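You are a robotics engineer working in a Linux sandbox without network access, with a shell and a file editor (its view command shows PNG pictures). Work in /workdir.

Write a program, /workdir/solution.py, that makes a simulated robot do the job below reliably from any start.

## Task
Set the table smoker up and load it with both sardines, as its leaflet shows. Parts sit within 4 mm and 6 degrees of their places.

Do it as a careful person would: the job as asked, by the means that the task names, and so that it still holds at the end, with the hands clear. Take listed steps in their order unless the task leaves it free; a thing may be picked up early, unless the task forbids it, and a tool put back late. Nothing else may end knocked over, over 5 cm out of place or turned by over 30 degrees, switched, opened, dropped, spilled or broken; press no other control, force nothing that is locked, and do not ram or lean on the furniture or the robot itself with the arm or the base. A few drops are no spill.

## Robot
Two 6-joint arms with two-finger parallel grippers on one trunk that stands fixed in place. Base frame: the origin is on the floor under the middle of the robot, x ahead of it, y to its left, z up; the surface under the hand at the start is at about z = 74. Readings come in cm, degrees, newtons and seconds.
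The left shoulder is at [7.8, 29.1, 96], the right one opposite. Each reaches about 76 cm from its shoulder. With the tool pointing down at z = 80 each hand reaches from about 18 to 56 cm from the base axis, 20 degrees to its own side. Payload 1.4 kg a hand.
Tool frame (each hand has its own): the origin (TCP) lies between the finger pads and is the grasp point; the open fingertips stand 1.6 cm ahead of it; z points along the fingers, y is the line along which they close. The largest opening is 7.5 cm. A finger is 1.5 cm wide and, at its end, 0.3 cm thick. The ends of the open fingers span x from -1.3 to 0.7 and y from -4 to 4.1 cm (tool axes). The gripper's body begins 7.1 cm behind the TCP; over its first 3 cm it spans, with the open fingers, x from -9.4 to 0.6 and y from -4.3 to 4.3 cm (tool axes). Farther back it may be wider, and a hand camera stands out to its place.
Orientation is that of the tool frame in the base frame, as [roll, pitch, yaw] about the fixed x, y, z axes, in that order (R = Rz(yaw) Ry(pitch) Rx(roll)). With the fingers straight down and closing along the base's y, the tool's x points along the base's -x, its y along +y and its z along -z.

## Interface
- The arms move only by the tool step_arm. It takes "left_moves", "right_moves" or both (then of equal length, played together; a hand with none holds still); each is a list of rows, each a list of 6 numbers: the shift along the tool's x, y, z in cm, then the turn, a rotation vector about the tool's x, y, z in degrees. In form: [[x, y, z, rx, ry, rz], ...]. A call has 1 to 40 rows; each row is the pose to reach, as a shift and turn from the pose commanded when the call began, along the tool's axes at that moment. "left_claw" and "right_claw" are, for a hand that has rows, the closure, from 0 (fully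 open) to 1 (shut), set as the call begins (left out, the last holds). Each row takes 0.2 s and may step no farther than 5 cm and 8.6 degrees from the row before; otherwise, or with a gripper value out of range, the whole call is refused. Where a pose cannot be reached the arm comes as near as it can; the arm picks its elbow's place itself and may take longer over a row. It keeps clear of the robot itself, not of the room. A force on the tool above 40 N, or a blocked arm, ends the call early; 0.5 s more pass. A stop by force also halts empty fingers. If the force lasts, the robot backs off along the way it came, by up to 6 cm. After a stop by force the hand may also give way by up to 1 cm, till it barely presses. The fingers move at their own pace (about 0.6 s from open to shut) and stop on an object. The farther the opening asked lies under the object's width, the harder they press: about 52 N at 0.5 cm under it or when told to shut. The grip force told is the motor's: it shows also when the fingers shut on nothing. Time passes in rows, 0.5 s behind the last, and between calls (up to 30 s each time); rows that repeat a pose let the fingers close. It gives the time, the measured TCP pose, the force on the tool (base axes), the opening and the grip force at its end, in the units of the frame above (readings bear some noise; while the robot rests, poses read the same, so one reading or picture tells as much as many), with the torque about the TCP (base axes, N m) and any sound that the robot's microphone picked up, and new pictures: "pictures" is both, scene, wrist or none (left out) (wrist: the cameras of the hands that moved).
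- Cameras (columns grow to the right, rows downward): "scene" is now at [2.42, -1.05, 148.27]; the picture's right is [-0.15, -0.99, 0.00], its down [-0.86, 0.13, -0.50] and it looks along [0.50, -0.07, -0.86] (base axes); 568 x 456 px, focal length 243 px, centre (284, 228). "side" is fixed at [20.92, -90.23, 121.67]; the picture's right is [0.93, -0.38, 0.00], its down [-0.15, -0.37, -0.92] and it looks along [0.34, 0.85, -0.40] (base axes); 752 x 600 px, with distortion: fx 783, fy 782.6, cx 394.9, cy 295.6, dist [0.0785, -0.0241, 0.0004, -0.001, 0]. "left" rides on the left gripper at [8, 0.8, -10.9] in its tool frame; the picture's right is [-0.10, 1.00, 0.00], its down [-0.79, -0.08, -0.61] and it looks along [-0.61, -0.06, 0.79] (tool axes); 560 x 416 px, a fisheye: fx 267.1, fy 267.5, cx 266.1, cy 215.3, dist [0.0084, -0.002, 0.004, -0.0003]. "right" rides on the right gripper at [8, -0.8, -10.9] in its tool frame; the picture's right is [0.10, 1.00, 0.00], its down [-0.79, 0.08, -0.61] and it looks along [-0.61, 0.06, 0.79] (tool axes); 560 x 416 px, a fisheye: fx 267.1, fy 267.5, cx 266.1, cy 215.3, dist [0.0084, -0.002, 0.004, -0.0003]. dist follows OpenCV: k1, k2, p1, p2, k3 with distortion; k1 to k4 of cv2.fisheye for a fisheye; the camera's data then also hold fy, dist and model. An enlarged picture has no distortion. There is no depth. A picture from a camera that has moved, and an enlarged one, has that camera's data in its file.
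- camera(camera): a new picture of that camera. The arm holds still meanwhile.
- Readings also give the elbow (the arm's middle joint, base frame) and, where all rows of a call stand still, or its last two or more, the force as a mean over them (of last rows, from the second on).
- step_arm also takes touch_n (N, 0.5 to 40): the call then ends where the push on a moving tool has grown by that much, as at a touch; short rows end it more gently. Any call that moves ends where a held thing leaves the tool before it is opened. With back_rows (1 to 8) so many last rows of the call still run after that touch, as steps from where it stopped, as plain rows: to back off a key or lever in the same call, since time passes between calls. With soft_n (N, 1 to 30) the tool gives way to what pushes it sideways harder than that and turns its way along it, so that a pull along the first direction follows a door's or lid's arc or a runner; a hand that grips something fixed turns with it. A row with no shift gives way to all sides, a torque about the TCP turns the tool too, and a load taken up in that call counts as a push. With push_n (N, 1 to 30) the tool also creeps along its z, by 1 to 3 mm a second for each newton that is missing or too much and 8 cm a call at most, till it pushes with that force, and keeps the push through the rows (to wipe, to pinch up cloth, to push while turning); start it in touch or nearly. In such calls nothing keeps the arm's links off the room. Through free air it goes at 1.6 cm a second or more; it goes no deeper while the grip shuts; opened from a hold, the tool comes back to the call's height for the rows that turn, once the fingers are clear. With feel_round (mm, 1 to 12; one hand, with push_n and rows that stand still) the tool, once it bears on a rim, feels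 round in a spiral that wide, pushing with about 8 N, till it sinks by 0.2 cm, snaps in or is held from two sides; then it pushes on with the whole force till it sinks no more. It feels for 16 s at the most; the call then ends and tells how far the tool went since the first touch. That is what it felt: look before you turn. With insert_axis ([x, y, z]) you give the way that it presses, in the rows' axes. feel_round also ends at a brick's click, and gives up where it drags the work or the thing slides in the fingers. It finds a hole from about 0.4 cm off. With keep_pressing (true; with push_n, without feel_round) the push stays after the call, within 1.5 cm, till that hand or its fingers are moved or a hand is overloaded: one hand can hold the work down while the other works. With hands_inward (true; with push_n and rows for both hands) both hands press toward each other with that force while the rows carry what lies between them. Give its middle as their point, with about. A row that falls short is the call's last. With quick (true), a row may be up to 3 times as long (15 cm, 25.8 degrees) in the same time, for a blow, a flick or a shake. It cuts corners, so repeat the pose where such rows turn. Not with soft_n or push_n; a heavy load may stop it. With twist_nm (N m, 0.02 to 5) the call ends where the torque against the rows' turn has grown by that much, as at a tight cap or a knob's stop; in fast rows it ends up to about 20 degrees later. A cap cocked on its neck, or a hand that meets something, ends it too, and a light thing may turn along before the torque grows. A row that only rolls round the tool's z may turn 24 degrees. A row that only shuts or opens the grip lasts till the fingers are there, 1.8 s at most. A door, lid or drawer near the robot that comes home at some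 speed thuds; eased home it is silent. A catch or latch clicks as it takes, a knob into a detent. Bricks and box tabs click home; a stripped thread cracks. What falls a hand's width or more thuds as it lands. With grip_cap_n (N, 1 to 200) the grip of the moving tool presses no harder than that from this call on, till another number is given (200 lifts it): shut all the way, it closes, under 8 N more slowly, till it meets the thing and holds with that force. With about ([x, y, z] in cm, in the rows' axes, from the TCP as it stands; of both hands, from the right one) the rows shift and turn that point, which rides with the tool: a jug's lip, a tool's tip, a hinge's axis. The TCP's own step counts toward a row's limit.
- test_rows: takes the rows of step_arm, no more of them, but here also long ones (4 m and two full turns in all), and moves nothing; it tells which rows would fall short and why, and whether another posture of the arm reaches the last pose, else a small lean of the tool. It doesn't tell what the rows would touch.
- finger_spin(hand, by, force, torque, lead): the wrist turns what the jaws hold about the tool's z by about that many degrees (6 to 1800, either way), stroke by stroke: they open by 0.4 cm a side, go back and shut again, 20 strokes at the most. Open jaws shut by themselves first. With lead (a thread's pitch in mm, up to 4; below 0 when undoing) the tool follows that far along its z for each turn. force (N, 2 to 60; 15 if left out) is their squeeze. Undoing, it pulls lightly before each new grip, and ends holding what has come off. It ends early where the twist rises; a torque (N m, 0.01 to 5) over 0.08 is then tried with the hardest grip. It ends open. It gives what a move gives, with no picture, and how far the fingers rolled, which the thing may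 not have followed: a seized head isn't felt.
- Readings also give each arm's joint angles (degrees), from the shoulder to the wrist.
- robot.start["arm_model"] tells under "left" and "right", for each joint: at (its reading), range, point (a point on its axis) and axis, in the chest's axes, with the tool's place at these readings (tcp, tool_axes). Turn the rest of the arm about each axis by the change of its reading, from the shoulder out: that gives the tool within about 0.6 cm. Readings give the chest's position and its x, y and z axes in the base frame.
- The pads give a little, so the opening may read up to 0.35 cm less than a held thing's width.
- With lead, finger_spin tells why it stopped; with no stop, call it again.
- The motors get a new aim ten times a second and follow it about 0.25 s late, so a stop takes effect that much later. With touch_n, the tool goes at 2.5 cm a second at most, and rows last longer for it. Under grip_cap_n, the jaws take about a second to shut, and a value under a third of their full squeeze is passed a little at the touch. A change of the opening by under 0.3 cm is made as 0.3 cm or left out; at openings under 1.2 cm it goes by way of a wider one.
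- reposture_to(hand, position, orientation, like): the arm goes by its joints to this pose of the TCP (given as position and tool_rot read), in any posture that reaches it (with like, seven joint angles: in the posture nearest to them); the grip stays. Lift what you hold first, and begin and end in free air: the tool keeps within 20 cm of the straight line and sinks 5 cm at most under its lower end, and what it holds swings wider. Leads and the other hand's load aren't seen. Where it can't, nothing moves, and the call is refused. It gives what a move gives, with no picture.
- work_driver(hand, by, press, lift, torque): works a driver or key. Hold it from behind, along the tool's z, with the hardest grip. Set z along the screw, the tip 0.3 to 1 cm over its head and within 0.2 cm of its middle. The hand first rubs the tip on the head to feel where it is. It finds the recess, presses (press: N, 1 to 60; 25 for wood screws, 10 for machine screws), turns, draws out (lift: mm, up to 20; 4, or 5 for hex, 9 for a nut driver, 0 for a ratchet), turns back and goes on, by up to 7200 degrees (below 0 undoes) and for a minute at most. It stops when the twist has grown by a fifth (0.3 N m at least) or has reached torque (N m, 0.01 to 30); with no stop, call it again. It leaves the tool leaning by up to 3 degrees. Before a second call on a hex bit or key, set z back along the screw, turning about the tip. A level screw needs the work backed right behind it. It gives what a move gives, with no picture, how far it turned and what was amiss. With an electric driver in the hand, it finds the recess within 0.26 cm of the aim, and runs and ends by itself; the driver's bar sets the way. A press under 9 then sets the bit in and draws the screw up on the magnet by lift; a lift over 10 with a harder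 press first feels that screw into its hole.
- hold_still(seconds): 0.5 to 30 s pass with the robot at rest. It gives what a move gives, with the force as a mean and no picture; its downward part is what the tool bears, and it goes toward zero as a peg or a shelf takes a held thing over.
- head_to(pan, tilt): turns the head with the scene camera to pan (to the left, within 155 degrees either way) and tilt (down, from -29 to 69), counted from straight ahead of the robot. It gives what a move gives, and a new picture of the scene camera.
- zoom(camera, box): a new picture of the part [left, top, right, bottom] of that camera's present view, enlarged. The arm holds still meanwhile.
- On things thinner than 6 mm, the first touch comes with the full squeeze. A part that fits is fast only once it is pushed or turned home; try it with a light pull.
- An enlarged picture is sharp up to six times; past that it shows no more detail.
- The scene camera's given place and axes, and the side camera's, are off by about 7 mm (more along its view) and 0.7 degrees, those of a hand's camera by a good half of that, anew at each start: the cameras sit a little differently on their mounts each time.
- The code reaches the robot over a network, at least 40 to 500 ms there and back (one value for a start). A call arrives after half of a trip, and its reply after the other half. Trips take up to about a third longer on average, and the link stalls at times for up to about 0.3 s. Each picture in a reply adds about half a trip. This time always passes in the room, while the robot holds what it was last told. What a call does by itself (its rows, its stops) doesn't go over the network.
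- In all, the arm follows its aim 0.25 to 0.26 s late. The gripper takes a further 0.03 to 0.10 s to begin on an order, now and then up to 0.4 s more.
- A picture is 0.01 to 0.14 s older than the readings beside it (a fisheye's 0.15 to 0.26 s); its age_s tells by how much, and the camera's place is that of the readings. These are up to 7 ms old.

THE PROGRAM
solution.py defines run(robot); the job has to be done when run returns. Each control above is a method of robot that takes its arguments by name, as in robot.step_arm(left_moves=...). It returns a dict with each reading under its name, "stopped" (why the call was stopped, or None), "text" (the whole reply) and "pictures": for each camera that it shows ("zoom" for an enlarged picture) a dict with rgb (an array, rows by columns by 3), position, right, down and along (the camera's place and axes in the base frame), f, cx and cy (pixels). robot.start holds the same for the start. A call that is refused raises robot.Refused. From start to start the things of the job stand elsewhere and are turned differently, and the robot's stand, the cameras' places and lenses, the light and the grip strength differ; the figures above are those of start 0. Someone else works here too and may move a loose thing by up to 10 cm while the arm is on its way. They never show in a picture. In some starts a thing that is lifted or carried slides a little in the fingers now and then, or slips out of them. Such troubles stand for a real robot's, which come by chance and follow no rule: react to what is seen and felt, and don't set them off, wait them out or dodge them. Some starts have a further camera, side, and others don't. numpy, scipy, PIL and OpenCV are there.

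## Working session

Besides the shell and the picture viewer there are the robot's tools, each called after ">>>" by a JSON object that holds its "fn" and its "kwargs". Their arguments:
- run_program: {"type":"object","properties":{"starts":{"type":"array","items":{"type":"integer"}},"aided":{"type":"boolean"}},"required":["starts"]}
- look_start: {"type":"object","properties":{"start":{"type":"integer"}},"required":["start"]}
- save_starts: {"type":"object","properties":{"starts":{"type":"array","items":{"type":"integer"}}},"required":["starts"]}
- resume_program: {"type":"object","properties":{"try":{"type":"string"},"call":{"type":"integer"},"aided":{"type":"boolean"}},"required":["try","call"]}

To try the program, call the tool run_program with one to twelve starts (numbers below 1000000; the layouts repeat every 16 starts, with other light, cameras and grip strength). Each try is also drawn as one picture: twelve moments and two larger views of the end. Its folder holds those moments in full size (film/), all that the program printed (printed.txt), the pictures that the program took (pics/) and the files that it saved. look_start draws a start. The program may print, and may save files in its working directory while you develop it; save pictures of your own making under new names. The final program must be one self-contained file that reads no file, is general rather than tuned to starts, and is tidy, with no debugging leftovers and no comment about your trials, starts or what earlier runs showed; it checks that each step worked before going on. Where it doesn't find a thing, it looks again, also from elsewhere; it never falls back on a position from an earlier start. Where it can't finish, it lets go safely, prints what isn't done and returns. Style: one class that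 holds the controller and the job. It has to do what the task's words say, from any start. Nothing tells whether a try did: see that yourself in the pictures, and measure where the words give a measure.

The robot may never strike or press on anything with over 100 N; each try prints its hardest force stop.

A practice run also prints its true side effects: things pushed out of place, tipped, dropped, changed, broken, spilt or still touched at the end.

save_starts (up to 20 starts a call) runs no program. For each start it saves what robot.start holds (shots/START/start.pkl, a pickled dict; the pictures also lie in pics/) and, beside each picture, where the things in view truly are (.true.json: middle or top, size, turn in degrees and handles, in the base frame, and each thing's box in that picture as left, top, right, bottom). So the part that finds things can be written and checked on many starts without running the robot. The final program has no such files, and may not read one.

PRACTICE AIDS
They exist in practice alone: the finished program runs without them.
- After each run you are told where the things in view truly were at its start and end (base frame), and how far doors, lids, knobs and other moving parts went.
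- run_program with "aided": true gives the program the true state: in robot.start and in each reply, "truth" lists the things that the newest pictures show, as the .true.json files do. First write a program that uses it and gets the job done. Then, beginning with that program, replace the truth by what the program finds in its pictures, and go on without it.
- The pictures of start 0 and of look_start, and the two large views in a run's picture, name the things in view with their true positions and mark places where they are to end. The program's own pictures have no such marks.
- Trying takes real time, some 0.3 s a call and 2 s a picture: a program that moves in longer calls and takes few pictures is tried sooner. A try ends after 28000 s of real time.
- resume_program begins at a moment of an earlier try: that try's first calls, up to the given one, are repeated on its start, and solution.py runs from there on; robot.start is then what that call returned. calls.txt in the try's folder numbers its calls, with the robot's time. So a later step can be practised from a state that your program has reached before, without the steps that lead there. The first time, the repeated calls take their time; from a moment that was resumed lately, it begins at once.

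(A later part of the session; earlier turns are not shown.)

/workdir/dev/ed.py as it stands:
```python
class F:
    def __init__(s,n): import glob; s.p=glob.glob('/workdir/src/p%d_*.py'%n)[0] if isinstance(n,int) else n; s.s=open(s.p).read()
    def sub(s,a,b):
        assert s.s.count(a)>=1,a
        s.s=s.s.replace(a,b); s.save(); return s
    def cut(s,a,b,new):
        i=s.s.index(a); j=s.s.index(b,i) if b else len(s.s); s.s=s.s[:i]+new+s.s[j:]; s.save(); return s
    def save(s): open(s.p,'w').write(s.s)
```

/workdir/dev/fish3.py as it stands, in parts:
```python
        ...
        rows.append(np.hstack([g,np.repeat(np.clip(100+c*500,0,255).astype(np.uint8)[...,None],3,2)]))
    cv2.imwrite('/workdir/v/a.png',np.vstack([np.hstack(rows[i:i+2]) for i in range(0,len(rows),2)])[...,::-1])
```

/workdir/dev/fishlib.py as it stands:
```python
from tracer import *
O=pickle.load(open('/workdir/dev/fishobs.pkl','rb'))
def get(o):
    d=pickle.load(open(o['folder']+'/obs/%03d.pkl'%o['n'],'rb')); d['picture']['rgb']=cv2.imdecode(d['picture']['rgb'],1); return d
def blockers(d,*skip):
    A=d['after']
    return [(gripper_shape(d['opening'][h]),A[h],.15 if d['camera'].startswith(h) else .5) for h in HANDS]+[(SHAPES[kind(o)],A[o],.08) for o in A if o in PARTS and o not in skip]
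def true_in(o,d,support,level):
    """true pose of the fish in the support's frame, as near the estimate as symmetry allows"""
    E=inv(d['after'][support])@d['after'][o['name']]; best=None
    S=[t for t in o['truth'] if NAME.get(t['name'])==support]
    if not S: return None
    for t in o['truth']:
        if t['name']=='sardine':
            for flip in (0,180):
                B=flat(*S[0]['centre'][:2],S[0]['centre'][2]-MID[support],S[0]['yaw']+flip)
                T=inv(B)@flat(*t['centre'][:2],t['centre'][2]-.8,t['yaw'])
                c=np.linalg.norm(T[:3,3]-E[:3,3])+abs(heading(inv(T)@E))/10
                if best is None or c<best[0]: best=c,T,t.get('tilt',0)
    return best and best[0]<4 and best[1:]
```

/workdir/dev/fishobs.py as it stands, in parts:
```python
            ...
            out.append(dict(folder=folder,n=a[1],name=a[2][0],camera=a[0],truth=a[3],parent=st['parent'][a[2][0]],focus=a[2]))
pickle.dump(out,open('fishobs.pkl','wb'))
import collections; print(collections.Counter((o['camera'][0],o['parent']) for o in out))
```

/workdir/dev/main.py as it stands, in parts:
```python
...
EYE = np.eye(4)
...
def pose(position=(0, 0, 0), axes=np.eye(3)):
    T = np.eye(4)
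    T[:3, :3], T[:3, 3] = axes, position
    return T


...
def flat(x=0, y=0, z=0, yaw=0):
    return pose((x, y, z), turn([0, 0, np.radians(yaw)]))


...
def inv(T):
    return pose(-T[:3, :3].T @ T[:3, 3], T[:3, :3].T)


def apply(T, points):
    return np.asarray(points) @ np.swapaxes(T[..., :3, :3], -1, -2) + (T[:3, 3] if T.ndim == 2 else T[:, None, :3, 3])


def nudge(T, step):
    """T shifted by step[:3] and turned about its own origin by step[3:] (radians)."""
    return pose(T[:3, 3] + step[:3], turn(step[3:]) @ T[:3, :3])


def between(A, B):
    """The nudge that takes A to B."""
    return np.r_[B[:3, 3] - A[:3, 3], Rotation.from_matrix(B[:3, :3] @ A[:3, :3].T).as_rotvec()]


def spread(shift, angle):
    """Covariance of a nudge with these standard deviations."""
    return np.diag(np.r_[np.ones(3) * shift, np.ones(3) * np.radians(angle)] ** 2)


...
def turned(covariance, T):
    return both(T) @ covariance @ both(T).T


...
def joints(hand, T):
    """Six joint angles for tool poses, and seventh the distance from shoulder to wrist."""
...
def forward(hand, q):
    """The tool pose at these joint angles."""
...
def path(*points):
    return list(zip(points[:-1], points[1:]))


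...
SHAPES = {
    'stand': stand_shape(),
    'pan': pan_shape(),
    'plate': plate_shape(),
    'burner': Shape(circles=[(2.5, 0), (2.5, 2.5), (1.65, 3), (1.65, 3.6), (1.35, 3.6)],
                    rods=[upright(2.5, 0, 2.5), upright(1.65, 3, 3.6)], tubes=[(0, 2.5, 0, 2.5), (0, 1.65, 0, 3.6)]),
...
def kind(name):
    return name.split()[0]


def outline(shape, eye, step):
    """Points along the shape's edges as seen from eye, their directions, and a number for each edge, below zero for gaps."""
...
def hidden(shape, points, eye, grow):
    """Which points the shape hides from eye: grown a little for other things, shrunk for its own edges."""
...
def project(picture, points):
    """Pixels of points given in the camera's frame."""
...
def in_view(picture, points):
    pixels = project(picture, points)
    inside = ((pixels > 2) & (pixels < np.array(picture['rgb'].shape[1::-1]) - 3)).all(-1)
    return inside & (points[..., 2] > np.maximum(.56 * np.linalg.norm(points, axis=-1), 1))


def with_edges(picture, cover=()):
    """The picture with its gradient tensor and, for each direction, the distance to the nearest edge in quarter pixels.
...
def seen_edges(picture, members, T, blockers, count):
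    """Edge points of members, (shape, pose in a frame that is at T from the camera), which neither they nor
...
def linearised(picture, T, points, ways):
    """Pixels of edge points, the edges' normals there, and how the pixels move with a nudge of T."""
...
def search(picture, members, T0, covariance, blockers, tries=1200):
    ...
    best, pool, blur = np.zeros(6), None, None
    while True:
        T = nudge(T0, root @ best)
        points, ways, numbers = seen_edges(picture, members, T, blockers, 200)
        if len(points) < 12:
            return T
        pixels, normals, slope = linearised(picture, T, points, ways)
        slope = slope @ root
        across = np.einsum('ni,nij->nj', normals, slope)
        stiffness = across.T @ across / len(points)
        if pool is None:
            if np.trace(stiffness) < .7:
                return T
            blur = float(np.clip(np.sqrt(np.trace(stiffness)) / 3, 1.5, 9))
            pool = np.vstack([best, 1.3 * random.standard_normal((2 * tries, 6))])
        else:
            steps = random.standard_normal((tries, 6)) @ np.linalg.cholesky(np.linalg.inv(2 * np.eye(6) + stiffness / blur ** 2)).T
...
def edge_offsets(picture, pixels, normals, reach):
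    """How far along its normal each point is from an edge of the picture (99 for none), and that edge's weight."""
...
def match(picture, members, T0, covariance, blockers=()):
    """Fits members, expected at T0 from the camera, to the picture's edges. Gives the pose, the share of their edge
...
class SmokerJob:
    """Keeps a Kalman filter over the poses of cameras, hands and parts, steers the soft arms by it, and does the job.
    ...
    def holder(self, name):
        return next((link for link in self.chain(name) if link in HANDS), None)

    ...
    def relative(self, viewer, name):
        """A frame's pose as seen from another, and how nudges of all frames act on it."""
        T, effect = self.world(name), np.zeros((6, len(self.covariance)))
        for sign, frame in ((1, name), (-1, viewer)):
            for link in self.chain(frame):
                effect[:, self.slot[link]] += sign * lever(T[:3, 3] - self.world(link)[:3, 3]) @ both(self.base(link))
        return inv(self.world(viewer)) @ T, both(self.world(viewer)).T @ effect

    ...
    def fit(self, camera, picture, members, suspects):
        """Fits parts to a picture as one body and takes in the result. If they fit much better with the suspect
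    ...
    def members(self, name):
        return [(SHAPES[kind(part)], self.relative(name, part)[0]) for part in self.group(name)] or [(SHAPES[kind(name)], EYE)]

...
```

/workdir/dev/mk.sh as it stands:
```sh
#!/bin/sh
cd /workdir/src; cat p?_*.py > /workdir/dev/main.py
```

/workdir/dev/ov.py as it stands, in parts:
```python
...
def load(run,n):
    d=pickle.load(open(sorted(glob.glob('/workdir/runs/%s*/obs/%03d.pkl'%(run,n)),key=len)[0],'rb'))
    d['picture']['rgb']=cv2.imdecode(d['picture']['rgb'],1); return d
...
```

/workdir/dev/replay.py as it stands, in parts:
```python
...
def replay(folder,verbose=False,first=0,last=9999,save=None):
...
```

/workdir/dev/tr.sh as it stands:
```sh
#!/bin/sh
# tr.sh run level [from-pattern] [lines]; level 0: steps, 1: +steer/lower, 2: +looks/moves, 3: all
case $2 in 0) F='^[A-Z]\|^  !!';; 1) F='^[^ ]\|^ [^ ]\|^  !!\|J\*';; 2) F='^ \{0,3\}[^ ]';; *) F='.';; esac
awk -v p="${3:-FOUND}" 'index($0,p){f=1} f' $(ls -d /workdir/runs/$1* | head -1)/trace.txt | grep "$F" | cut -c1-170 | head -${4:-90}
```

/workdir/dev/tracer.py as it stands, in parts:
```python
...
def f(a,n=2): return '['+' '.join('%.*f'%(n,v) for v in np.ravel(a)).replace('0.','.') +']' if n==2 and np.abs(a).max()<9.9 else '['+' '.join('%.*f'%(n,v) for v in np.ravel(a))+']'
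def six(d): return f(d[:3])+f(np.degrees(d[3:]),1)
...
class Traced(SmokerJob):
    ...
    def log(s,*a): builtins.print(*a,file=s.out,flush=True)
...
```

```bash
cd /workdir/dev; export OMP_NUM_THREADS=1; cat > fish5.py <<'E'
from fishlib import *
import sys
S=[]
for o in O:
    if o['parent'] is None:
        d=get(o); t=true_in(o,d,'tray',.4)
        if not t or abs(t[0][2,3]-.4)>.1 or t[1]>1: continue
        p=with_edges(d['picture']); A=d['after']
        b=match(p,[(SHAPES['tray'],EYE)],A['tray'],spread(.2,1),blockers(d,'tray'))
        S.append(dict(o=o,d=d,T=b.pose@t[0],share=b.share))
pickle.dump(S,open('fishtrue.pkl','wb'))
for i,s in enumerate(S): print(i,s['o']['camera'][0],f(inv(s['T'])[:3,3],0),end='; ') if i%3==0 else None
E
python3 fish5.py; cat > fish6.py <<'E'
from fishlib import *
import sys
S=pickle.load(open('fishtrue.pkl','rb')); ims=[]
for i in map(int,sys.argv[1:]):
    s=S[i]; p=s['d']['picture']; T=s['T']; pts=outline(SHAPES['sardine'],inv(T)[:3,3],.25)[0]; px=project(p,apply(T,pts)); c=(px.min(0)+px.max(0))/2; k=640/(np.ptp(px,axis=0).max()+30)
    M=np.array([[k,0,210-k*c[0]],[0,k,320-k*c[1]]]) if np.ptp(px[:,0])<np.ptp(px[:,1]) else np.array([[0,k,210-k*c[1]],[-k,0,320+k*c[0]]])
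    im=cv2.warpAffine(p['rgb'],M,(420,640),flags=cv2.INTER_CUBIC)
    for u,v in px@M[:,:2].T+M[:,2]: cv2.circle(im,(int(u*4),int(v*4)),5,(255,0,0),-1,cv2.LINE_AA,2)
    cv2.putText(im,'%d %s'%(i,f(inv(T)[:3,3],0)),(4,16),0,.5,(0,0,255),1); ims.append(im)
cv2.imwrite('/workdir/v/a.png',np.hstack(ims)[...,::-1])
E
```

```text
0 r [10 1 16]; 3 r [10 1 9]; 6 r [8 1 12]; 9 r [11 1 10]; 12 r [10 1 17]; 15 r [10 1 9]; 18 l [-12 1 12]; 21 r [12 1 10]; 24 r [11 1 17]; 27 r [10 1 9]; 30 r [10 1 11]; 33 r [8 1 13]; 36 r [11 0 14]; 39 r [10 1 7]; 42 r [9 1 10]; 45 r [11 1 10]; 48 r [12 1 15]; 51 r [12 1 7]; 
```

```bash
cd /workdir/dev; export OMP_NUM_THREADS=1; python3 fish6.py 0 9 18 51
```

```text
(no output)
```

View /workdir/v/a.png

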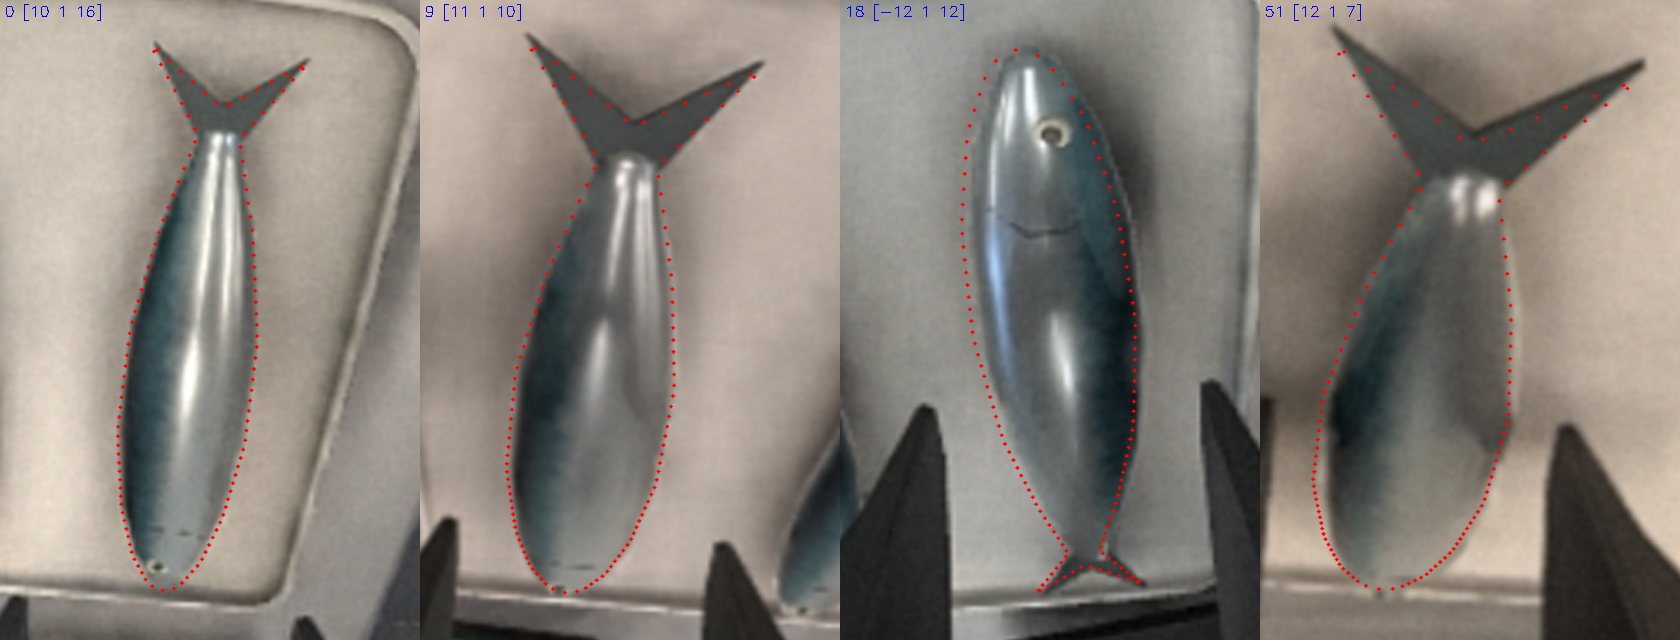

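```bash
cd /workdir/dev; export OMP_NUM_THREADS=1; python3 - <<'E'
from ed import F
F(2).sub("""            a = np.arctan2(z, y) + side * np.arccos(np.minimum(r / np.hypot(y, z), 1))
""","""            a = np.arctan2(z, y) + side * np.arccos(np.clip((r + np.gradient(r, x) * (eye[0] - x)) / np.hypot(y, z), -.8, .8))
""")
f=F(3)
f.cut("def with_edges(","    gx, gy =",'''def with_edges(picture, cover=(), fish=None):
    """The picture with its gradient tensor and, for each direction, the distance to the nearest edge in quarter pixels.
    Edges are left out within the hull of cover, points in the camera's frame. For a fish at that distance, thin bright
    lines such as wires are left out too, and the blue-green of its back counts for more."""
    light = np.log(picture['rgb'].astype(np.float32) + 30)
    if fish:
        wire = cv2.getStructuringElement(cv2.MORPH_ELLIPSE, (int(WIRE * picture['f'] / fish) // 2 * 2 + 1,) * 2)
        light = np.dstack([cv2.morphologyEx(light.mean(2), cv2.MORPH_OPEN, wire),
                           TEAL * cv2.GaussianBlur(light[..., 1:].mean(2) - light[..., 0], (0, 0), TEAL_BLUR)])
    light = cv2.GaussianBlur(light, (0, 0), .9)
''')
f.sub("DIRECTIONS = 12\n","DIRECTIONS = 12\nWIRE, TEAL, TEAL_BLUR = .45, 4, 1.2\n")
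E
sh mk.sh; cat > fish7.py <<'E'
from fishlib import *
S=pickle.load(open('fishtrue.pkl','rb'))
for s in S: s['where']='tray'
for o in O:
    if o['parent']=='pan' or (o['parent'] is None and o['camera']=='scene'):
        sup=o['parent'] or 'tray'
        d=get(o); t=true_in(o,d,sup,0)
        if not t or abs(t[0][2,3]-(4.45 if sup=='pan' else .4))>.1 or t[1]>1: continue
        p=with_edges(d['picture']); A=d['after']; T=A[sup]
        if o['camera']!='scene':
            M=[(SHAPES[k],inv(A['pan'])@A[k]) for k in('pan','rack')]
            T=match(p,M,T,spread(.1,.5),blockers(d,'pan','rack','plate','stand','cup','burner')).pose
        S.append(dict(o=o,d=d,T=T@t[0],where=sup))
for s in S: s['key']=s['where']+' '+('scene' if s['o']['camera']=='scene' else 'hand')
pickle.dump(S,open('fishtrue2.pkl','wb'))
import collections; print(collections.Counter(s['key'] for s in S))
E
python3 fish7.py; cat > fish8.py <<'E'
from fishlib import *
import sys
S=pickle.load(open('fishtrue2.pkl','rb'))
def evaluate(tag,fish=True,flatp=False,keys=('tray hand','pan hand','pan scene')):
    rng=np.random.default_rng(0); print(tag)
    for key in keys:
        R=[]
        for s in [s for s in S if s['key']==key]:
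            T=s['T']; p=with_edges(s['d']['picture'],fish=fish and np.linalg.norm(T[:3,3]))
            C=spread((.4,.4,.02),(.1,.1,3)) if flatp or 'scene' in key else spread(.35,3)
            C=turned(C,T); T0=nudge(T,np.linalg.cholesky(C)@rng.standard_normal(6))
            a=match(p,[(SHAPES['sardine'],EYE)],T0,C,blockers(s['d'],s['o']['name']))
            e=between(flat(z=.8),inv(T)@a.pose@flat(z=.8)); R.append(np.r_[e,a.share])
        R=np.array(R); bad=(np.linalg.norm(R[:,:3]-np.median(R[:,:3],0),axis=1)>.45).sum()
        print('  ',key,len(R),'bias',six(np.median(R[:,:6],0)),'sd',six(R[:,:6].std(0)),'bad',bad,'share',f(np.percentile(R[:,6],[5,50])))
if __name__=='__main__':
    evaluate('plain',False); evaluate('fish')
E
python3 fish8.py
```

```text
Counter({'pan scene': 67, 'pan hand': 65, 'tray hand': 52})
plain
   tray hand 52 bias [-.23 -.02 -.33][0.3 1.3 0.1] sd [.22 .09 .15][3.0 1.4 0.3] bad 3 share [.70 .82]
   pan hand 65 bias [-.06 -.12 -.24][0.5 0.6 0.7] sd [.27 .31 .34][3.3 2.2 1.8] bad 25 share [.00 .56]
   pan scene 67 bias [-.00 -.03 -.00][-0.0 -0.0 0.4] sd [.17 .17 .02][0.1 0.1 1.3] bad 3 share [.00 .69]
fish
   tray hand 52 bias [-.25 -.03 -.43][0.6 1.3 0.1] sd [.24 .09 .15][3.3 1.5 0.3] bad 5 share [.70 .84]
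   pan hand 65 bias [-.02 -.07 -.13][0.2 0.6 0.6] sd [.14 .15 .19][3.0 1.7 0.6] bad 5 share [.65 .78]
   pan scene 67 bias [-.00 -.02 -.00][-0.0 -0.0 0.1] sd [.16 .15 .02][0.1 0.1 1.1] bad 3 share [.00 .80]
```

```bash
cd /workdir/dev; export OMP_NUM_THREADS=1; cat > fish9.py <<'E'
from fishlib import *
S=pickle.load(open('fishtrue2.pkl','rb'))
X=np.array([-6.8,-6.55,-5.6,-4,-1.7,1,3.3,5.2])
# widths(8), ratio, zc, tail root y, tip x, tip y, notch x, tail z, eye x,y,z,r, nose x, y centre
P=np.array([.15,.42,.85,1.2,1.4,1.27,.85,.36, .57,.8, .36,6.8,1.3,5.75,.8, -5.71,.25,1.25,.2, -6.8,0])
SD=np.array([.05,.1,.1,.1,.1,.1,.1,.1, .03,.05, .1,.1,.1,.1,.1, .05,.05,.05,.06, .1,.05])
def model(P,eye):
    x=X.copy(); x[0]=P[19]; r=P[:8]; k,zc=P[8:10]; L=[]
    for side in(-1,1):
        y,z=eye[1],(eye[2]-zc)/k; a=np.arctan2(z,y)+side*np.arccos(np.clip((r+np.gradient(r,x)*(eye[0]-x))/np.hypot(y,z),-.8,.8))
        L+=[(l,n) for l,n in zip(path(*np.c_[x,r*np.cos(a)+P[20],zc+k*r*np.sin(a)]),(2,6,10,14,16,14,12))]
        L+=[(l,n) for l,n in zip(path(*np.array([(5.2,side*P[10],P[14]),(P[11],side*P[12],P[14]),(P[13],0,P[14])])),(10,10))]
    a=np.arange(9)*np.pi/4; L+=[(l,1) for l in path(*np.c_[P[15]+P[18]*np.cos(a),P[16]+P[18]*np.sin(a),P[17]+0*a])]
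    pts=np.vstack([a+(np.arange(n)[:,None]+.5)/n*(b-a) for (a,b),n in L]); ways=np.vstack([np.tile((b-a)/np.linalg.norm(b-a),(n,1)) for (a,b),n in L])
    return pts,ways
for s in S:
    s['p']=with_edges(s['d']['picture'],fish=np.linalg.norm(s['T'][:3,3])); s['T1']=s['T']; s['B']=blockers(s['d'],s['o']['name'])
P0=P.copy()
for it,reach in enumerate((4,3,3,2.5,2.5,2)):
    H=np.diag(1/SD**2); g=H@(P0-P); stat={}
    for s in S:
        p,T=s['p'],s['T1']; eye=inv(T)[:3,3]; pts,ways=model(P,eye)
        keep=in_view(p,apply(T,pts))
        for sh,B,m in s['B']+[(SHAPES['sardine'],T,-.02)]: keep&=~hidden(sh,apply(inv(B)@T,pts),inv(B)[:3,3],m)
        if keep.sum()<60: continue
        px,nr,sl=linearised(p,T,pts[keep],ways[keep]); ac=np.einsum('ni,nij->nj',nr,sl); off,w=edge_offsets(p,px,nr,reach)
        J=np.stack([((project(p,apply(T,model(P+1e-3*e,eye)[0][keep]))-px)*nr).sum(1)*1e3 for e in np.eye(len(P))],1)
        W=w/(1+off**2/(1.5 if it>1 else 4))**2/.6**2/4; off=np.where(off>50,0,off)
        Pi=np.linalg.inv(turned(spread((.07,.07,.05),(.4,.4,.4)),T)); d=between(s['T'],T)
        A=(ac.T*W)@ac+Pi; Bm=(ac.T*W)@J; b=(ac.T*W)@off-Pi@d
        H+=(J.T*W)@J-Bm.T@np.linalg.solve(A,Bm); g+=(J.T*W)@off-Bm.T@np.linalg.solve(A,b); s['upd']=A,Bm,b
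        e=np.zeros(len(pts)); e[keep]=(np.abs(off)<1.2)&(w>0); stat.setdefault(s['key'],[]).append((e[-8:].sum()/max(keep[-8:].sum(),1),e.sum()/keep.sum()))
    dP=np.linalg.solve(H,g); P+=dP
    for s in S:
        if 'upd' in s: A,Bm,b=s['upd']; s['T1']=nudge(s['T1'],np.linalg.solve(A,b-Bm@dP))
print(f(P[:8]),f(P[8:10]),f(P[10:15]),f(P[15:19]),f(P[19:]),{k:f(np.mean(v,0)) for k,v in stat.items()})
for k in stat: print(k,six(np.mean([between(EYE,inv(s['T'])@s['T1']) for s in S if s['key']==k and 'upd' in s],0)))
E
python3 fish9.py
```

```text
[.15 .37 .85 1.19 1.33 1.23 .84 .31] [.59 .75] [.42 7.03 1.41 5.77 .80] [-5.68 .24 1.18 .13] [-6.82 .00] {'tray hand': '[.29 .82]', 'pan hand': '[.17 .67]', 'pan scene': '[.42 .81]'}
tray hand [.01 -.01 -.04][0.0 -0.0 0.2]
pan hand [.02 -.04 .02][-0.0 0.1 0.3]
pan scene [-.03 .01 .01][0.0 -0.1 0.0]
```

```bash
cd /workdir/dev; export OMP_NUM_THREADS=1; python3 - <<'E'
from ed import F
F(2).sub("path((5.2, .36, .8), (6.8, 1.3, .8), (5.75, 0, .8))","path((5.2, .42, .8), (7.03, 1.41, .8), (5.77, 0, .8))").sub(
"[(-6.8, .15), (-6.55, .42), (-5.6, .85), (-4, 1.2), (-1.7, 1.4), (1, 1.27), (3.3, .85), (5.2, .36)]","[(-6.8, .15), (-6.55, .38), (-5.6, .85), (-4, 1.19), (-1.7, 1.33), (1, 1.23), (3.3, .84), (5.2, .31)]").sub(
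"(eye[2] - .8) / .57","(eye[2] - .75) / .59").sub(".8 + .57 * r",".75 + .59 * r")
E
sh mk.sh; python3 - <<'E'
import pickle
from fish8 import *
import fish8, main
keep=[]
for s in S:
    if len(seen_edges(s['d']['picture'],[(SHAPES['sardine'],EYE)],s['T'],blockers(s['d'],s['o']['name']),600)[0])>100: keep.append(s)
print(len(S),len(keep)); S[:]=keep; pickle.dump(S,open('fishtrue2.pkl','wb'))
evaluate('plain',False,keys=['tray hand'])
for w,t,b in ((.45,4,1.2),(.45,6,1.5),(.6,4,1.2),(.45,3,.8)):
    main.WIRE,main.TEAL,main.TEAL_BLUR=w,t,b; evaluate((w,t,b))
E
```

```text
184 175
plain
   tray hand 52 bias [-.06 -.00 -.06][-0.5 0.3 0.1] sd [.14 .08 .16][2.5 1.0 0.2] bad 0 share [.74 .89]
(0.45, 4, 1.2)
   tray hand 52 bias [-.05 -.01 -.12][-0.1 0.3 0.1] sd [.13 .09 .15][2.4 1.0 0.2] bad 1 share [.76 .90]
   pan hand 65 bias [.12 -.04 .13][-0.6 -0.2 0.6] sd [.15 .15 .22][2.8 1.6 0.6] bad 8 share [.73 .83]
   pan scene 58 bias [-.03 .01 -.00][-0.0 -0.0 0.1] sd [.04 .08 .02][0.1 0.1 0.3] bad 0 share [.77 .86]
(0.45, 6, 1.5)
   tray hand 52 bias [-.05 -.02 -.15][0.1 0.3 0.1] sd [.13 .09 .15][2.4 1.0 0.2] bad 0 share [.79 .90]
   pan hand 65 bias [.12 -.04 .13][-0.7 -0.2 0.6] sd [.16 .14 .22][2.8 1.5 0.5] bad 8 share [.69 .83]
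   pan scene 58 bias [-.03 .02 -.00][-0.0 -0.0 0.0] sd [.04 .08 .02][0.1 0.1 0.3] bad 0 share [.75 .87]
(0.6, 4, 1.2)
   tray hand 52 bias [-.05 -.01 -.13][-0.2 0.3 0.1] sd [.12 .09 .15][2.4 0.9 0.2] bad 0 share [.79 .90]
   pan hand 65 bias [.14 -.04 .16][-0.4 -0.4 0.6] sd [.17 .16 .23][2.8 1.5 0.7] bad 8 share [.71 .82]
   pan scene 58 bias [-.02 .01 -.00][-0.0 -0.0 0.1] sd [.05 .08 .02][0.1 0.1 0.3] bad 0 share [.77 .83]
(0.45, 3, 0.8)
   tray hand 52 bias [-.05 -.01 -.11][-0.1 0.2 0.1] sd [.13 .09 .15][2.4 0.9 0.2] bad 0 share [.77 .91]
   pan hand 65 bias [.09 -.04 .13][-0.4 -0.2 0.6] sd [.16 .15 .24][2.8 1.5 0.6] bad 8 share [.71 .82]
   pan scene 58 bias [-.03 .00 -.00][-0.0 -0.0 0.1] sd [.04 .08 .02][0.1 0.1 0.3] bad 0 share [.77 .85]
```

```bash
cd /workdir/dev; export OMP_NUM_THREADS=1; python3 - <<'E'
from ed import F
F(3).sub("WIRE, TEAL, TEAL_BLUR = .45, 4, 1.2\n","").sub("int(WIRE * picture","int(.45 * picture").sub("TEAL * cv2.GaussianBlur(light[..., 1:].mean(2) - light[..., 0], (0, 0), TEAL_BLUR)","4 * cv2.GaussianBlur(light[..., 1:].mean(2) - light[..., 0], (0, 0), 1.2)")
F(4).sub("((x, 0), .25, (0, 180), 2.8, 3.3, 1.3,","((x, 0), .15, (0, 180), 2.8, 3.3, 1.3,")
f=F(5)
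f.sub("""edges = with_edges(picture, np.vstack(cover))
""","""edges = with_edges(picture, np.vstack(cover))
""")
f.sub("""        T, effect = self.relative(camera, name)
        expected, least""","""        T, effect = self.relative(camera, name)
        if kind(name) == 'sardine' and len(members) == 1:
            picture = with_edges(picture, picture['cover'], np.linalg.norm(T[:3, 3]))
        expected, least""")
F(3).sub("dict(picture, tensor=np.dstack([xx, xy, yy]), noise=noise,","dict(picture, cover=cover, tensor=np.dstack([xx, xy, yy]), noise=noise,")
E
sh mk.sh; cat > rfish.py <<'E'
"""replays the fish phases of runs; variant by argument"""
import sys,glob,io,contextlib
import replay as RP
from tracer import *
O=pickle.load(open('fishobs.pkl','rb'))
def spans():
    out=[]
    for o in O:
        if out and out[-1][0]==o['folder'] and out[-1][3]==o['name'] and o['n']-out[-1][2]<4 and not (o['camera']!='scene' and o['parent'] is None and out[-1][4]): out[-1][2]=o['n']; out[-1][4]|=o['parent'] is not None
        elif o['parent'] is None and o['camera']!='scene': out.append([o['folder'],o['n'],o['n'],o['name'],False])
    return [s for s in out if s[4] and s[2]-s[1]>12]
if __name__=='__main__':
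    v=sys.argv[1]; fit=SmokerJob.fit
    def fit2(s,camera,picture,members,suspects):
        if camera=='scene' and kind(members[0])=='sardine' and s.holder(members[0]):
            if v=='none': return None
            if v=='nojump': suspects=[]
        return fit(s,camera,picture,members,suspects)
    SmokerJob.fit=fit2; E=[]; J=0
    for folder,a,b,name,_ in spans():
        buf=io.StringIO()
        with contextlib.redirect_stdout(buf): errs=RP.replay(folder,False,a,min(b,a+20))
        e=[x for n,k,x in errs if k==name]; J+=buf.getvalue().count('J ')
        if len(e)>2: E+=e[1:]; print(folder[14:],a,len(e),'rms',f(np.sqrt(np.mean(np.square(e[1:]),0))),buf.getvalue().count('J ')) if len(sys.argv)>2 else 0
    E=np.array(E); print(v,len(E),'mean',f(E.mean(0)),'rms',f(np.sqrt((E**2).mean(0))),'max',f(np.abs(E).max(0)),'jumps',J)
E
(python3 rfish.py same 1 > /tmp/o1 2>&1; python3 rfish.py none >> /tmp/o1 2>&1) & python3 rfish.py nojump > /tmp/o2 2>&1; wait; cat /tmp/o1 /tmp/o2
```

```text
Still running in the background as job /tmp/bash_jobs.1000/2e3810cff264 (pid 4870).
```

```bash
cd /workdir/dev; sh tr.sh 014_start43 0 "PICK plate" 44 | cut -c1-125; sh tr.sh 014_start43 0 "SEATED rack" 12 | cut -c1-125
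```

```text
PICK plate right lean 25 [0.0 0.0 3.0] side -178 t=132
TROUBLE the plate is not where it was
PICK plate right lean 40 [0.0 0.0 3.0] side 177 t=182
PUT plate [54.0 -28.0 74.0] 180
ARRANGED [61.5 -0.7] 93 -> [61.6 -0.5] 93
PICK stand right lean 45 [0.0 0.0 0.9] side -162 t=275
ARRANGED [61.6 -0.6] 93 -> [56.6 -12.1] 18
PICK pan left lean 10 [0.0 5.7 6.6] side 87 t=360
PUT pan [54.0 22.0 74.0] 80
PICK pan right lean 50 [-4.0 5.7 6.6] side -100 t=430
TROUBLE the right hand was stopped: stopped in row 12 (right hand): the arm was blocked; the comma
PUT pan [54.0 22.0 74.0] 80
TROUBLE the right hand was stopped: stopped in row 4 (right hand): the arm was blocked; the comman
PUT pan [54.0 22.0 74.0] 80
PICK pan right lean 50 [-4.0 5.7 6.6] side -100 t=592
TROUBLE the right hand was stopped: stopped in row 12 (right hand): the arm was blocked; the comma
PUT pan [54.0 22.0 74.0] 80
PICK pan left lean 10 [0.0 5.7 6.6] side -100 t=721
PUT pan [54.0 22.0 74.0] 80
PICK pan left lean 10 [0.0 5.7 6.6] side -100 t=799
PUT pan [54.0 22.0 74.0] 80
PICK pan left lean 10 [0.0 5.7 6.6] side -100 t=877
PUT pan [54.0 22.0 74.0] 80
PICK pan left lean 10 [0.0 5.7 6.6] side -100 t=952
PUT pan [54.0 22.0 74.0] 80
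PICK pan left lean 10 [0.0 5.7 6.6] side -100 t=1030
PUT pan [54.0 22.0 74.0] 80
PICK pan right lean 50 [-4.0 5.7 6.6] side -100 t=1109
SEAT pan far [56.5 -12.1 80.2] strain 0.0
SEATED pan [.09 .00 .13 .58] true [-0.0 -0.0 -0.0 0.0 0.0] err[.09 -.00 .00 .58]
PICK cup right lean 25 [0.0 0.0 1.4] side 135 t=1286
SEAT cup far [56.6 -12.1 80.6] strain 0.0
SEATED cup [.12 .01 .06 .00] true [-0.0 -0.0 -0.0 -0.0 0.0] err[-.11 .01 -.01 .00]
PICK plate right lean 30 [0.0 0.0 3.0] side 180 t=1377
SEAT plate far [56.7 -12.1 80.6] strain 0.0
UNSEATED plate [.33 .02 .11 .22] true [0.4 0.1 0.0 0.0 0.0] err[-.10 -.06 .02 .22]
PICK plate right lean 30 [0.0 0.0 3.0] side -162 t=1487
SEAT plate NEAR [56.6 -12.1 80.6] strain 0.0
SEATED plate [.09 .03 .12 .61] true [0.2 0.0 0.0 1.0 0.0] err[-.13 -.07 .03 -.39]
PICK rack right lean 30 [0.0 0.0 2.0] side 98 t=1556
SEAT rack far [56.6 -12.1 84.3] strain 0.0
SEATED rack [.17 .02 .19 .12] true [0.1 -0.1 -0.0 0.0 0.0] err[.11 .11 .07 -.12]
PICK sardine 1 left lean 15 [-1.2 0.0 0.9] side 96 t=1724
PUT sardine 1 [34.0 -6.0 74.0] -100
SEATED rack [.17 .02 .19 .12] true [0.1 -0.1 -0.0 0.0 0.0] err[.11 .11 .07 -.12]
PICK sardine 1 left lean 15 [-1.2 0.0 0.9] side 96 t=1724
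PUT sardine 1 [34.0 -6.0 74.0] -100
PICK sardine 1 right lean 30 [-1.2 0.0 0.9] side -100 t=1800
SEAT sardine 1 far [57.5 -14.7 84.7] strain 0.0
TROUBLE the sardine 1 is not in the hand as it was
PUT sardine 1 [34.0 -6.0 74.0] -80
FOUND sar[33 -8]-60 missing 
PICK sardine 1 right lean 30 [-1.2 0.0 0.9] side -60 t=1922
SEAT sardine 1 far [57.5 -14.7 84.7] strain 0.0
SEATED sardine 1 [.07 .00 .10 1.31] true [0.1 -2.8 -0.0 -1.0 0.0] err[.00 -.04 .07 -.31]
PICK sardine 2 right lean 30 [-1.2 0.0 0.9] side -84 t=2041
```

```bash
cd /workdir/dev; sh tr.sh 014_start43 3 "PICK pan right" 70 | grep -v "^      ->" | tail -n +8 | cut -c1-150 | head -34; cat /tmp/o1 /tmp/o2
```

```text
     drive r 3 dq [0.0 0.0 0.0 -0.9 0.0 0.0] qerr [-0.0 0.0 -0.1 0.1 0.1 -0.0] err [.00 .00 .02] F [3 4 -1]
   #76 r pan*81 [.07 .01 -.03][0.0 -0.1 -0.0] 
 steer right 2 [-.08 .00] side 0.12 z[-.03 .06]
     drive r 3 dq [1.1 0.0 0.0 0.9 -3.8 -0.7] qerr [-0.1 0.0 -0.1 0.3 -0.1 -0.2] err [.05 -.10 -.04] F [8 7 -2]
     drive r 3 dq [0.0 0.8 0.0 -0.9 0.4 0.3] qerr [0.1 0.9 0.2 0.0 -0.2 0.1] err [-.25 -.15 -1.12] F [-2 -3 1]
 lower right 0.1 2 [.27 .18] side 0.33 z[-.11 -.05] F [-2 -3 1]
   #77 r pan*75 [.41 -.16 .18][0.0 0.1 0.3] 
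  grip right 0.0 -> 0.28 54.9
TROUBLE the right hand was stopped: stopped in row 12 (right hand): the arm was blocked; the comma
  move r 65 dq [-61.0 -63.4 58.8 46.0 -25.7 7.2] qerr [-0.9 -0.7 3.6 -4.9 1.7 -1.2] err [.42 -.10 -1.40] F [1 -0 -2]
   #78 s   
   #79 s   
   #80 s tra*100 [.00 .00 -.00][0.0 0.0 0.0] 
PUT pan [54.0 22.0 74.0] 80
  move r 67 dq [61.6 62.7 -61.4 -45.3 24.7 -6.2] qerr [0.1 0.3 -0.2 -0.5 -0.4 0.2] err [.13 .16 -.14] F [4 2 -2]
   #81 r pan*81 [.02 -.04 .02][0.2 -0.0 0.1] 
   #82 s panJ*87 handJ* [.11 .01 .11][0.3 1.9 -0.5] 
  move r 4 dq [-0.6 -1.0 5.9 -6.4 2.5 -0.8] qerr [0.2 0.0 1.0 -0.8 0.3 0.1] err [-.37 .04 -.52] F [10 10 -5]
   #83 r pan*84 [-.00 .15 .07][-1.4 -0.6 0.0] 
   #84 s pan*77 [-.08 .12 .03][-0.1 -0.2 -0.3] 
  move r 4 dq [-0.2 2.3 -4.0 2.3 -1.2 -0.5] qerr [-0.1 -1.4 0.4 0.1 0.3 -0.1] err [.10 .04 1.31] F [-10 -10 -4]
     drive r 3 dq [0.0 0.5 0.0 0.0 0.0 0.3] qerr [-0.0 -0.2 -1.2 0.8 0.0 -0.4] err [.24 .17 .82] F [-9 -8 -3]
     drive r 3 dq [0.0 0.6 0.0 0.4 0.0 0.2] qerr [-0.0 0.5 -0.2 0.6 0.1 -0.1] err [-.17 -.17 -.58] F [-8 -6 -4]
TROUBLE the right hand was stopped: stopped in row 4 (right hand): the arm was blocked; the comman
  move r 67 dq [-60.9 -63.8 56.0 48.0 -27.3 7.3] qerr [-1.4 -1.6 3.7 -3.2 1.8 -1.4] err [-.33 -.09 -.99] F [4 -1 -3]
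   #85 s   
   #86 s   
PUT pan [54.0 22.0 74.0] 80
  move r 67 dq [61.4 62.6 -60.7 -46.0 25.0 -6.0] qerr [-0.0 1.9 0.0 -0.5 -0.2 0.1] err [-.07 -.20 -1.92] F [7 5 -3]
   #87 r pan*82 [.01 .00 .00][-0.2 -0.1 0.1] 
   #88 s panJ*87 handJ* [.12 -.03 .09][0.3 1.7 -0.8] 
  move r 5 dq [-0.3 -2.3 5.3 -6.1 2.2 -0.1] qerr [0.0 -1.3 0.5 0.2 -0.0 0.1] err [-.04 .01 1.02] F [11 10 -4]
   #89 r pan*83 [-.02 .14 .13][-1.5 -0.3 0.0] 
   #90 s pan*87 [-.11 .05 .04][-0.1 -0.1 -0.3] 
012_start2 134 5 rms [.07 .07 .10 .18] 1
012_start2 151 8 rms [.04 .06 .04 .35] 0
014_start4 189 6 rms [.06 .11 .13 .39] 0
014_start4 207 7 rms [.14 .11 .12 .43] 0
014_start4 274 5 rms [.04 .03 .09 .36] 2
014_start4 312 5 rms [.11 .09 .14 .35] 6
014_start43 353 7 rms [.04 .09 .07 .28] 0
014_start43 378 5 rms [.13 .06 .08 .90] 1
014_start5 150 7 rms [.06 .10 .04 .45] 2
014_start6 137 6 rms [.08 .04 .04 .40] 1
014_start6 155 8 rms [.05 .07 .06 .64] 0
014_start7 216 5 rms [.08 .11 .10 .13] 2
014_start7 238 5 rms [.04 .11 .09 .15] 2
014_start7 260 8 rms [.10 .06 .13 .26] 2
014_start7 298 8 rms [.02 .06 .13 .25] 1
014_start9 155 6 rms [.09 .05 .12 .36] 0
014_start9 173 7 rms [.03 .05 .13 .27] 1
same 91 mean [-.01 -.02 .06 .02] rms [.08 .08 .10 .40] max [.26 .25 .30 1.45] jumps 21
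nojump 91 mean [.04 .01 .07 -.02] rms [.20 .14 .14 .41] max [.74 .92 .61 1.00] jumps 17
```

```bash
kill -- -$(cat /tmp/bash_jobs.1000/2e3810cff264/pid) 2>/dev/null; cd /workdir/dev; python3 - <<'E'
from tracer import *
tape,_=pickle.load(open('/workdir/runs/014_start43/tape.pkl','rb'))
N=[a[0] for op,a,x in tape if op=='note']
for i,r in enumerate(N):
    if r.get('stopped'):
        for s in N[i-2:i+1]: print(s['clock'],s['right_position'],s['right_tool_rot'],s['right_joint angles'],s['right_wrist_force'],s['right_moment'],(s['stopped'] or '')[:18],[ (k,v) for k,v in s.items() if 'short' in k or 'reach' in k])
M=pickle.load(open('/workdir/runs/014_start43/moves.pkl','rb'))
k=0
for m in M:
    if m['hand']=='right' and m['load']==['pan'] and k<7:
        k+=1; d=between(forward('right',m['q1']),forward('right',m['aim'])); print(f(m['q1'],1),f(m['aim']-m['q1'],1),six(d),f(m['sag'],1),f(m['lag'][1:4].ravel(),1))
E
```

```text
460.9 [47.17, 19.11, 81.98] [177.2, 50.8, -103.1] [44.6, 65.1, 0.0, 52.4, 17.6, 63.0, -22.2] [-1.9, -2.8, 1.4] [-0.09, 0.0, 0.0]  []
464.2 [47.1, 19.18, 81.95] [176.9, 50.9, -103.3] [44.6, 65.2, 0.0, 52.4, 17.6, 62.8, -22.1] [-0.6, -2.8, 3.0] [-0.26, 0.14, 0.1]  []
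467.9 [47.07, 18.82, 84.75] [175.2, 49.3, -104.8] [44.4, 64.5, 0.0, 46.3, 26.3, 62.7, -22.1] [1.4, 0.4, -2.7] [-0.07, 0.16, 0.06] stopped in row 12  []
513.1 [47.98, 19.05, 84.86] [178.0, 52.6, -101.4] [43.7, 63.8, 0.0, 49.3, 20.7, 61.1, -23.4] [-8.9, -8.1, -2.6] [-0.08, 0.15, 0.08]  []
514.8 [47.6, 18.7, 83.54] [175.9, 51.0, -103.1] [43.6, 64.9, 0.0, 49.0, 21.9, 61.1, -23.2] [-8.2, -6.3, -3.5] [-0.09, 0.2, 0.06]  []
517.1 [47.15, 18.35, 83.23] [174.2, 49.4, -104.6] [43.7, 65.1, 0.0, 48.6, 24.0, 61.1, -23.0] [2.3, 1.3, -2.3] [-0.01, 0.16, 0.14] stopped in row 4 ( []
644.2 [47.53, 19.11, 81.62] [179.1, 49.8, -101.4] [44.7, 66.7, 0.0, 49.6, 19.7, 64.0, -23.7] [-6.1, -5.9, 1.4] [-0.12, 0.02, -0.07]  []
647.0 [47.44, 19.15, 81.64] [178.9, 49.9, -101.4] [44.7, 66.7, 0.0, 49.5, 19.8, 63.7, -23.7] [-4.1, -4.4, 2.6] [-0.22, 0.2, 0.05]  []
650.7 [47.19, 18.64, 83.98] [177.3, 48.5, -102.7] [44.5, 64.9, 0.0, 46.8, 25.9, 63.6, -23.6] [2.0, 1.8, -2.0] [-0.03, 0.13, 0.06] stopped in row 12  []
[-17.5 0.5 108.4 67.5 3.3 -16.1] [0.6 1.0 -3.7 4.5 -4.0 0.5] [-.49 -.77 1.34][-3.2 2.9 -0.1] [-0.0 0.7 0.7 -0.8 1.5 0.0] [0.3 1.4 -4.2 1.3 4.8 1.1]
[44.4 63.8 46.7 25.1 26.8 -22.0] [0.2 -1.4 -0.0 -5.7 0.3 -0.6] [1.27 1.60 2.97][5.0 -5.4 0.8] [-0.0 2.2 1.4 5.1 -0.8 1.1] [-0.5 1.4 0.1 1.3 0.6 1.1]
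[44.0 62.9 53.5 17.9 29.7 -22.8] [-0.5 -4.1 -1.0 -5.1 1.8 -1.8] [1.98 1.63 6.71][7.7 -8.1 1.9] [-0.0 2.2 1.4 5.2 -1.0 1.1] [-0.5 1.4 -0.5 1.3 1.1 1.1]
[43.7 63.7 50.0 20.3 28.8 -23.4] [-0.4 0.0 -3.7 -3.2 0.1 -1.8] [2.16 1.32 3.30][4.4 -6.3 0.7] [-0.0 2.2 1.5 5.3 -0.9 1.1] [0.1 1.8 -0.7 1.5 1.0 1.1]
[43.7 64.1 48.7 21.1 28.9 -23.4] [-0.4 -0.2 -2.4 -4.0 0.0 -0.3] [1.90 1.23 2.90][4.5 -5.0 -0.2] [-0.0 2.2 1.5 5.3 -0.9 1.1] [0.1 1.8 -0.7 1.5 1.0 1.1]
[43.7 65.2 48.6 22.1 29.0 -23.2] [-0.3 -0.8 -2.3 -3.6 -0.1 -0.3] [1.92 1.24 3.28][4.5 -5.1 -0.2] [-0.0 2.2 1.4 5.1 -1.0 1.0] [-0.0 1.8 -0.7 1.5 0.8 0.9]
[-18.6 -0.1 107.8 69.0 3.3 -17.1] [1.0 -0.9 -3.6 4.1 -4.2 0.7] [-.43 -.65 2.03][-4.1 0.9 -0.0] [-0.0 0.7 0.7 -0.8 1.5 0.0] [1.5 1.7 -4.2 1.4 4.1 0.9]
```

```bash
cd /workdir; grep -n " 46[047]\.\| 51[347]\." runs/014_start43/calls.txt; cat > solution.py <<'E'
import sys; sys.path.insert(0,'/workdir/dev')
from tracer import *
def run(robot):
    def T(r): return pose(r['right_position'],Rotation.from_euler('xyz',r['right_tool_rot'],degrees=True).as_matrix())
    cmd=T(robot.start); q0=joints('right',cmd)[:6]; print('q0',f(q0,1))
    r=robot.reposture_to(hand='right',position=robot.start['right_position'],orientation=robot.start['right_tool_rot']) if 0 else None
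    def go(q,n=4,test=False):
        nonlocal cmd
        G=forward('right',q); d=between(cmd,G); n=max(n,int(np.linalg.norm(d[:3])/3)+1,int(np.degrees(np.linalg.norm(d[3:]))/5)+1)
        rows=[]
        for s in list(np.linspace(0,1,n+1)[1:])+[1]:
            e=between(EYE,inv(cmd)@nudge(cmd,d*s)); rows.append([float(v) for v in np.r_[e[:3],np.degrees(e[3:])]])
        if test: print('  TEST',robot.test_rows(right_moves=rows)['text'][:300])
        r=robot.step_arm(right_moves=rows); cmd=G; e=between(T(r),G)
        print('q',f(joints('right',T(r))[1:5],1),'lead',f(q-joints('right',T(r))[:6],1),'%.1fcm %.1fdeg'%(np.linalg.norm(e[:3]),np.degrees(np.linalg.norm(e[3:]))),'z',r['right_position'][2],'F',r['right_wrist_force'],(r['stopped'] or '')[:50])
        if r['stopped']: cmd=T(r); print(r['text'][:200]) if test else 0
        return r['stopped']
    L=np.array([0,-4,-8,0,0,0])
    for k in (.5,1,1.3,1.6,2): go(q0+k*L,test=k==2)
    go(q0+[0,-5,-5,-5,0,0]); go(q0+[0,-6,-6,-8,0,0]); go(q0+[0,-5,-7,-3,0,0]); go(q0+[0,-3,-7,-1,0,0]); go(q0+[0,-2.5,-7,-1,0,0])
E
```

```text
175:175 460.9 s step_arm
177:177 464.2 s step_arm
178:178 467.9 s step_arm
193:193 513.1 s step_arm
194:194 514.8 s step_arm
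195:195 517.1 s step_arm
```

>>> {"fn": "resume_program", "kwargs": {"try": "014_start43", "call": 177}}

```text
start 43: the program ran to its end; ended at 484 s after 11 calls; force stops 0; side effects: smoker box is still touched; picture: runs/015_start43/film.png
truly, at the start (base frame, cm): smoker stand middle [62.3, -0.5, 77.7], turned -87.0 degrees; spirit burner middle [46.4, -11.7, 75.8], turned -91.0 degrees; smoke pan middle [54.7, 23.9, 77.9], turned -93.0 degrees; wood chip cup middle [37.2, -12.9, 75.0], turned -75.0 degrees; drip plate middle [61.6, -24.4, 75.7], turned -89.0 degrees; wire rack middle [39.7, -28.8, 75.5], turned -82.0 degrees; sardine middle [42.1, 1.9, 75.2], turned -84.0 degrees; sardine middle [47.6, 2.4, 75.2], turned -84.0 degrees; smoker lid middle [38.5, 22.5, 75.9], turned -83.0 degrees; sardine tray middle [44.8, 2.2, 74.4], turned -84.0 degrees
truly, at the end (base frame, cm): smoker stand middle [57.1, -12.1, 77.7], turned -162.0 degrees; spirit burner middle [57.0, -12.1, 76.4], turned -102.0 degrees; smoke pan middle [55.9, 23.5, 84.0], turned -102.0 degrees; wood chip cup middle [37.2, -12.9, 75.0], turned -75.0 degrees; drip plate middle [55.0, -27.8, 75.7], turned 0.0 degrees; wire rack middle [39.7, -28.8, 75.5], turned -82.0 degrees; sardine middle [42.1, 1.9, 75.2], turned -84.0 degrees; sardine middle [47.6, 2.4, 75.2], turned -84.0 degrees; smoker lid middle [38.5, 22.5, 75.9], turned -83.0 degrees; sardine tray middle [44.8, 2.2, 74.4], turned -84.0 degrees; table smoker leaflet middle [83.7, 1.4, 87.3], turned -88.0 degrees
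q0 [44.6 65.3 51.9 17.8 27.2 -22.1]
q [64.9 50.9 19.9 27.2] lead [0.0 -1.6 -3.0 -2.1 0.0 -0.7] 4.8cm 7.0deg z 82.63 F [-10.3, -9.8, -3.7] 
q [64.5 47.9 20.2 27.1] lead [0.0 -3.2 -4.0 -2.4 0.1 -1.1] 7.5cm 10.1deg z 85.02 F [-2.5, -3.5, -6.6] 
q [64.2 45.3 20.4 27.2] lead [0.1 -4.0 -3.7 -2.6 -0.0 -1.3] 8.3cm 11.0deg z 87.18 F [-2.1, -2.3, -7.5] 
q [63.8 44.3 23.1 27.2] lead [0.2 -4.9 -5.2 -5.3 0.0 -1.5] 11.4cm 16.1deg z 87.5 F [2.9, 0.8, -1.8] stopped in row 5 (right hand): the arm was blocked
  TEST every row is in reach
q [58.5 44.4 21.3 27.1] lead [0.2 -1.2 -8.4 -3.5 0.1 -1.8] 9.3cm 14.1deg z 93.82 F [1.6, 2.4, -1.5] stopped in row 7 (right hand): the arm was blocked
clock: 474.8
left_position: [27.82, 38.16, 96.91]
left_tool_rot: [-180.0, -1.0, -179.8]
left_wrist_force: [1.2, 0.5, -0.9]
left_moment: [-0.02, 0.01, 0.01]
left_opening: 1.99
left_grip_force: 0.0
left
q [61.1 46.6 18.1 27.1] lead [0.1 -0.8 0.3 -5.3 0.1 -1.6] 2.7cm 6.6deg z 90.24 F [2.4, 1.8, -2.1] 
q [60.9 46.9 14.7 27.0] lead [0.2 -1.6 -1.0 -4.8 0.2 -1.6] 4.4cm 8.3deg z 91.24 F [4.0, 3.5, -3.3] 
q [60.9 47.1 16.4 27.0] lead [0.1 -0.6 -2.2 -1.6 0.3 -1.6] 3.0cm 5.3deg z 90.59 F [-1.0, -1.0, -2.8] 
q [63.4 45.8 19.8 27.1] lead [0.0 -1.1 -0.9 -3.0 0.2 -1.6] 3.0cm 5.8deg z 87.76 F [-11.8, -10.3, -4.4] 
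q [63.5 45.7 19.8 27.1] lead [0.1 -0.7 -0.7 -3.0 0.1 -1.5] 2.5cm 5.3deg z 87.74 F [-6.5, -5.4, -4.0]
```

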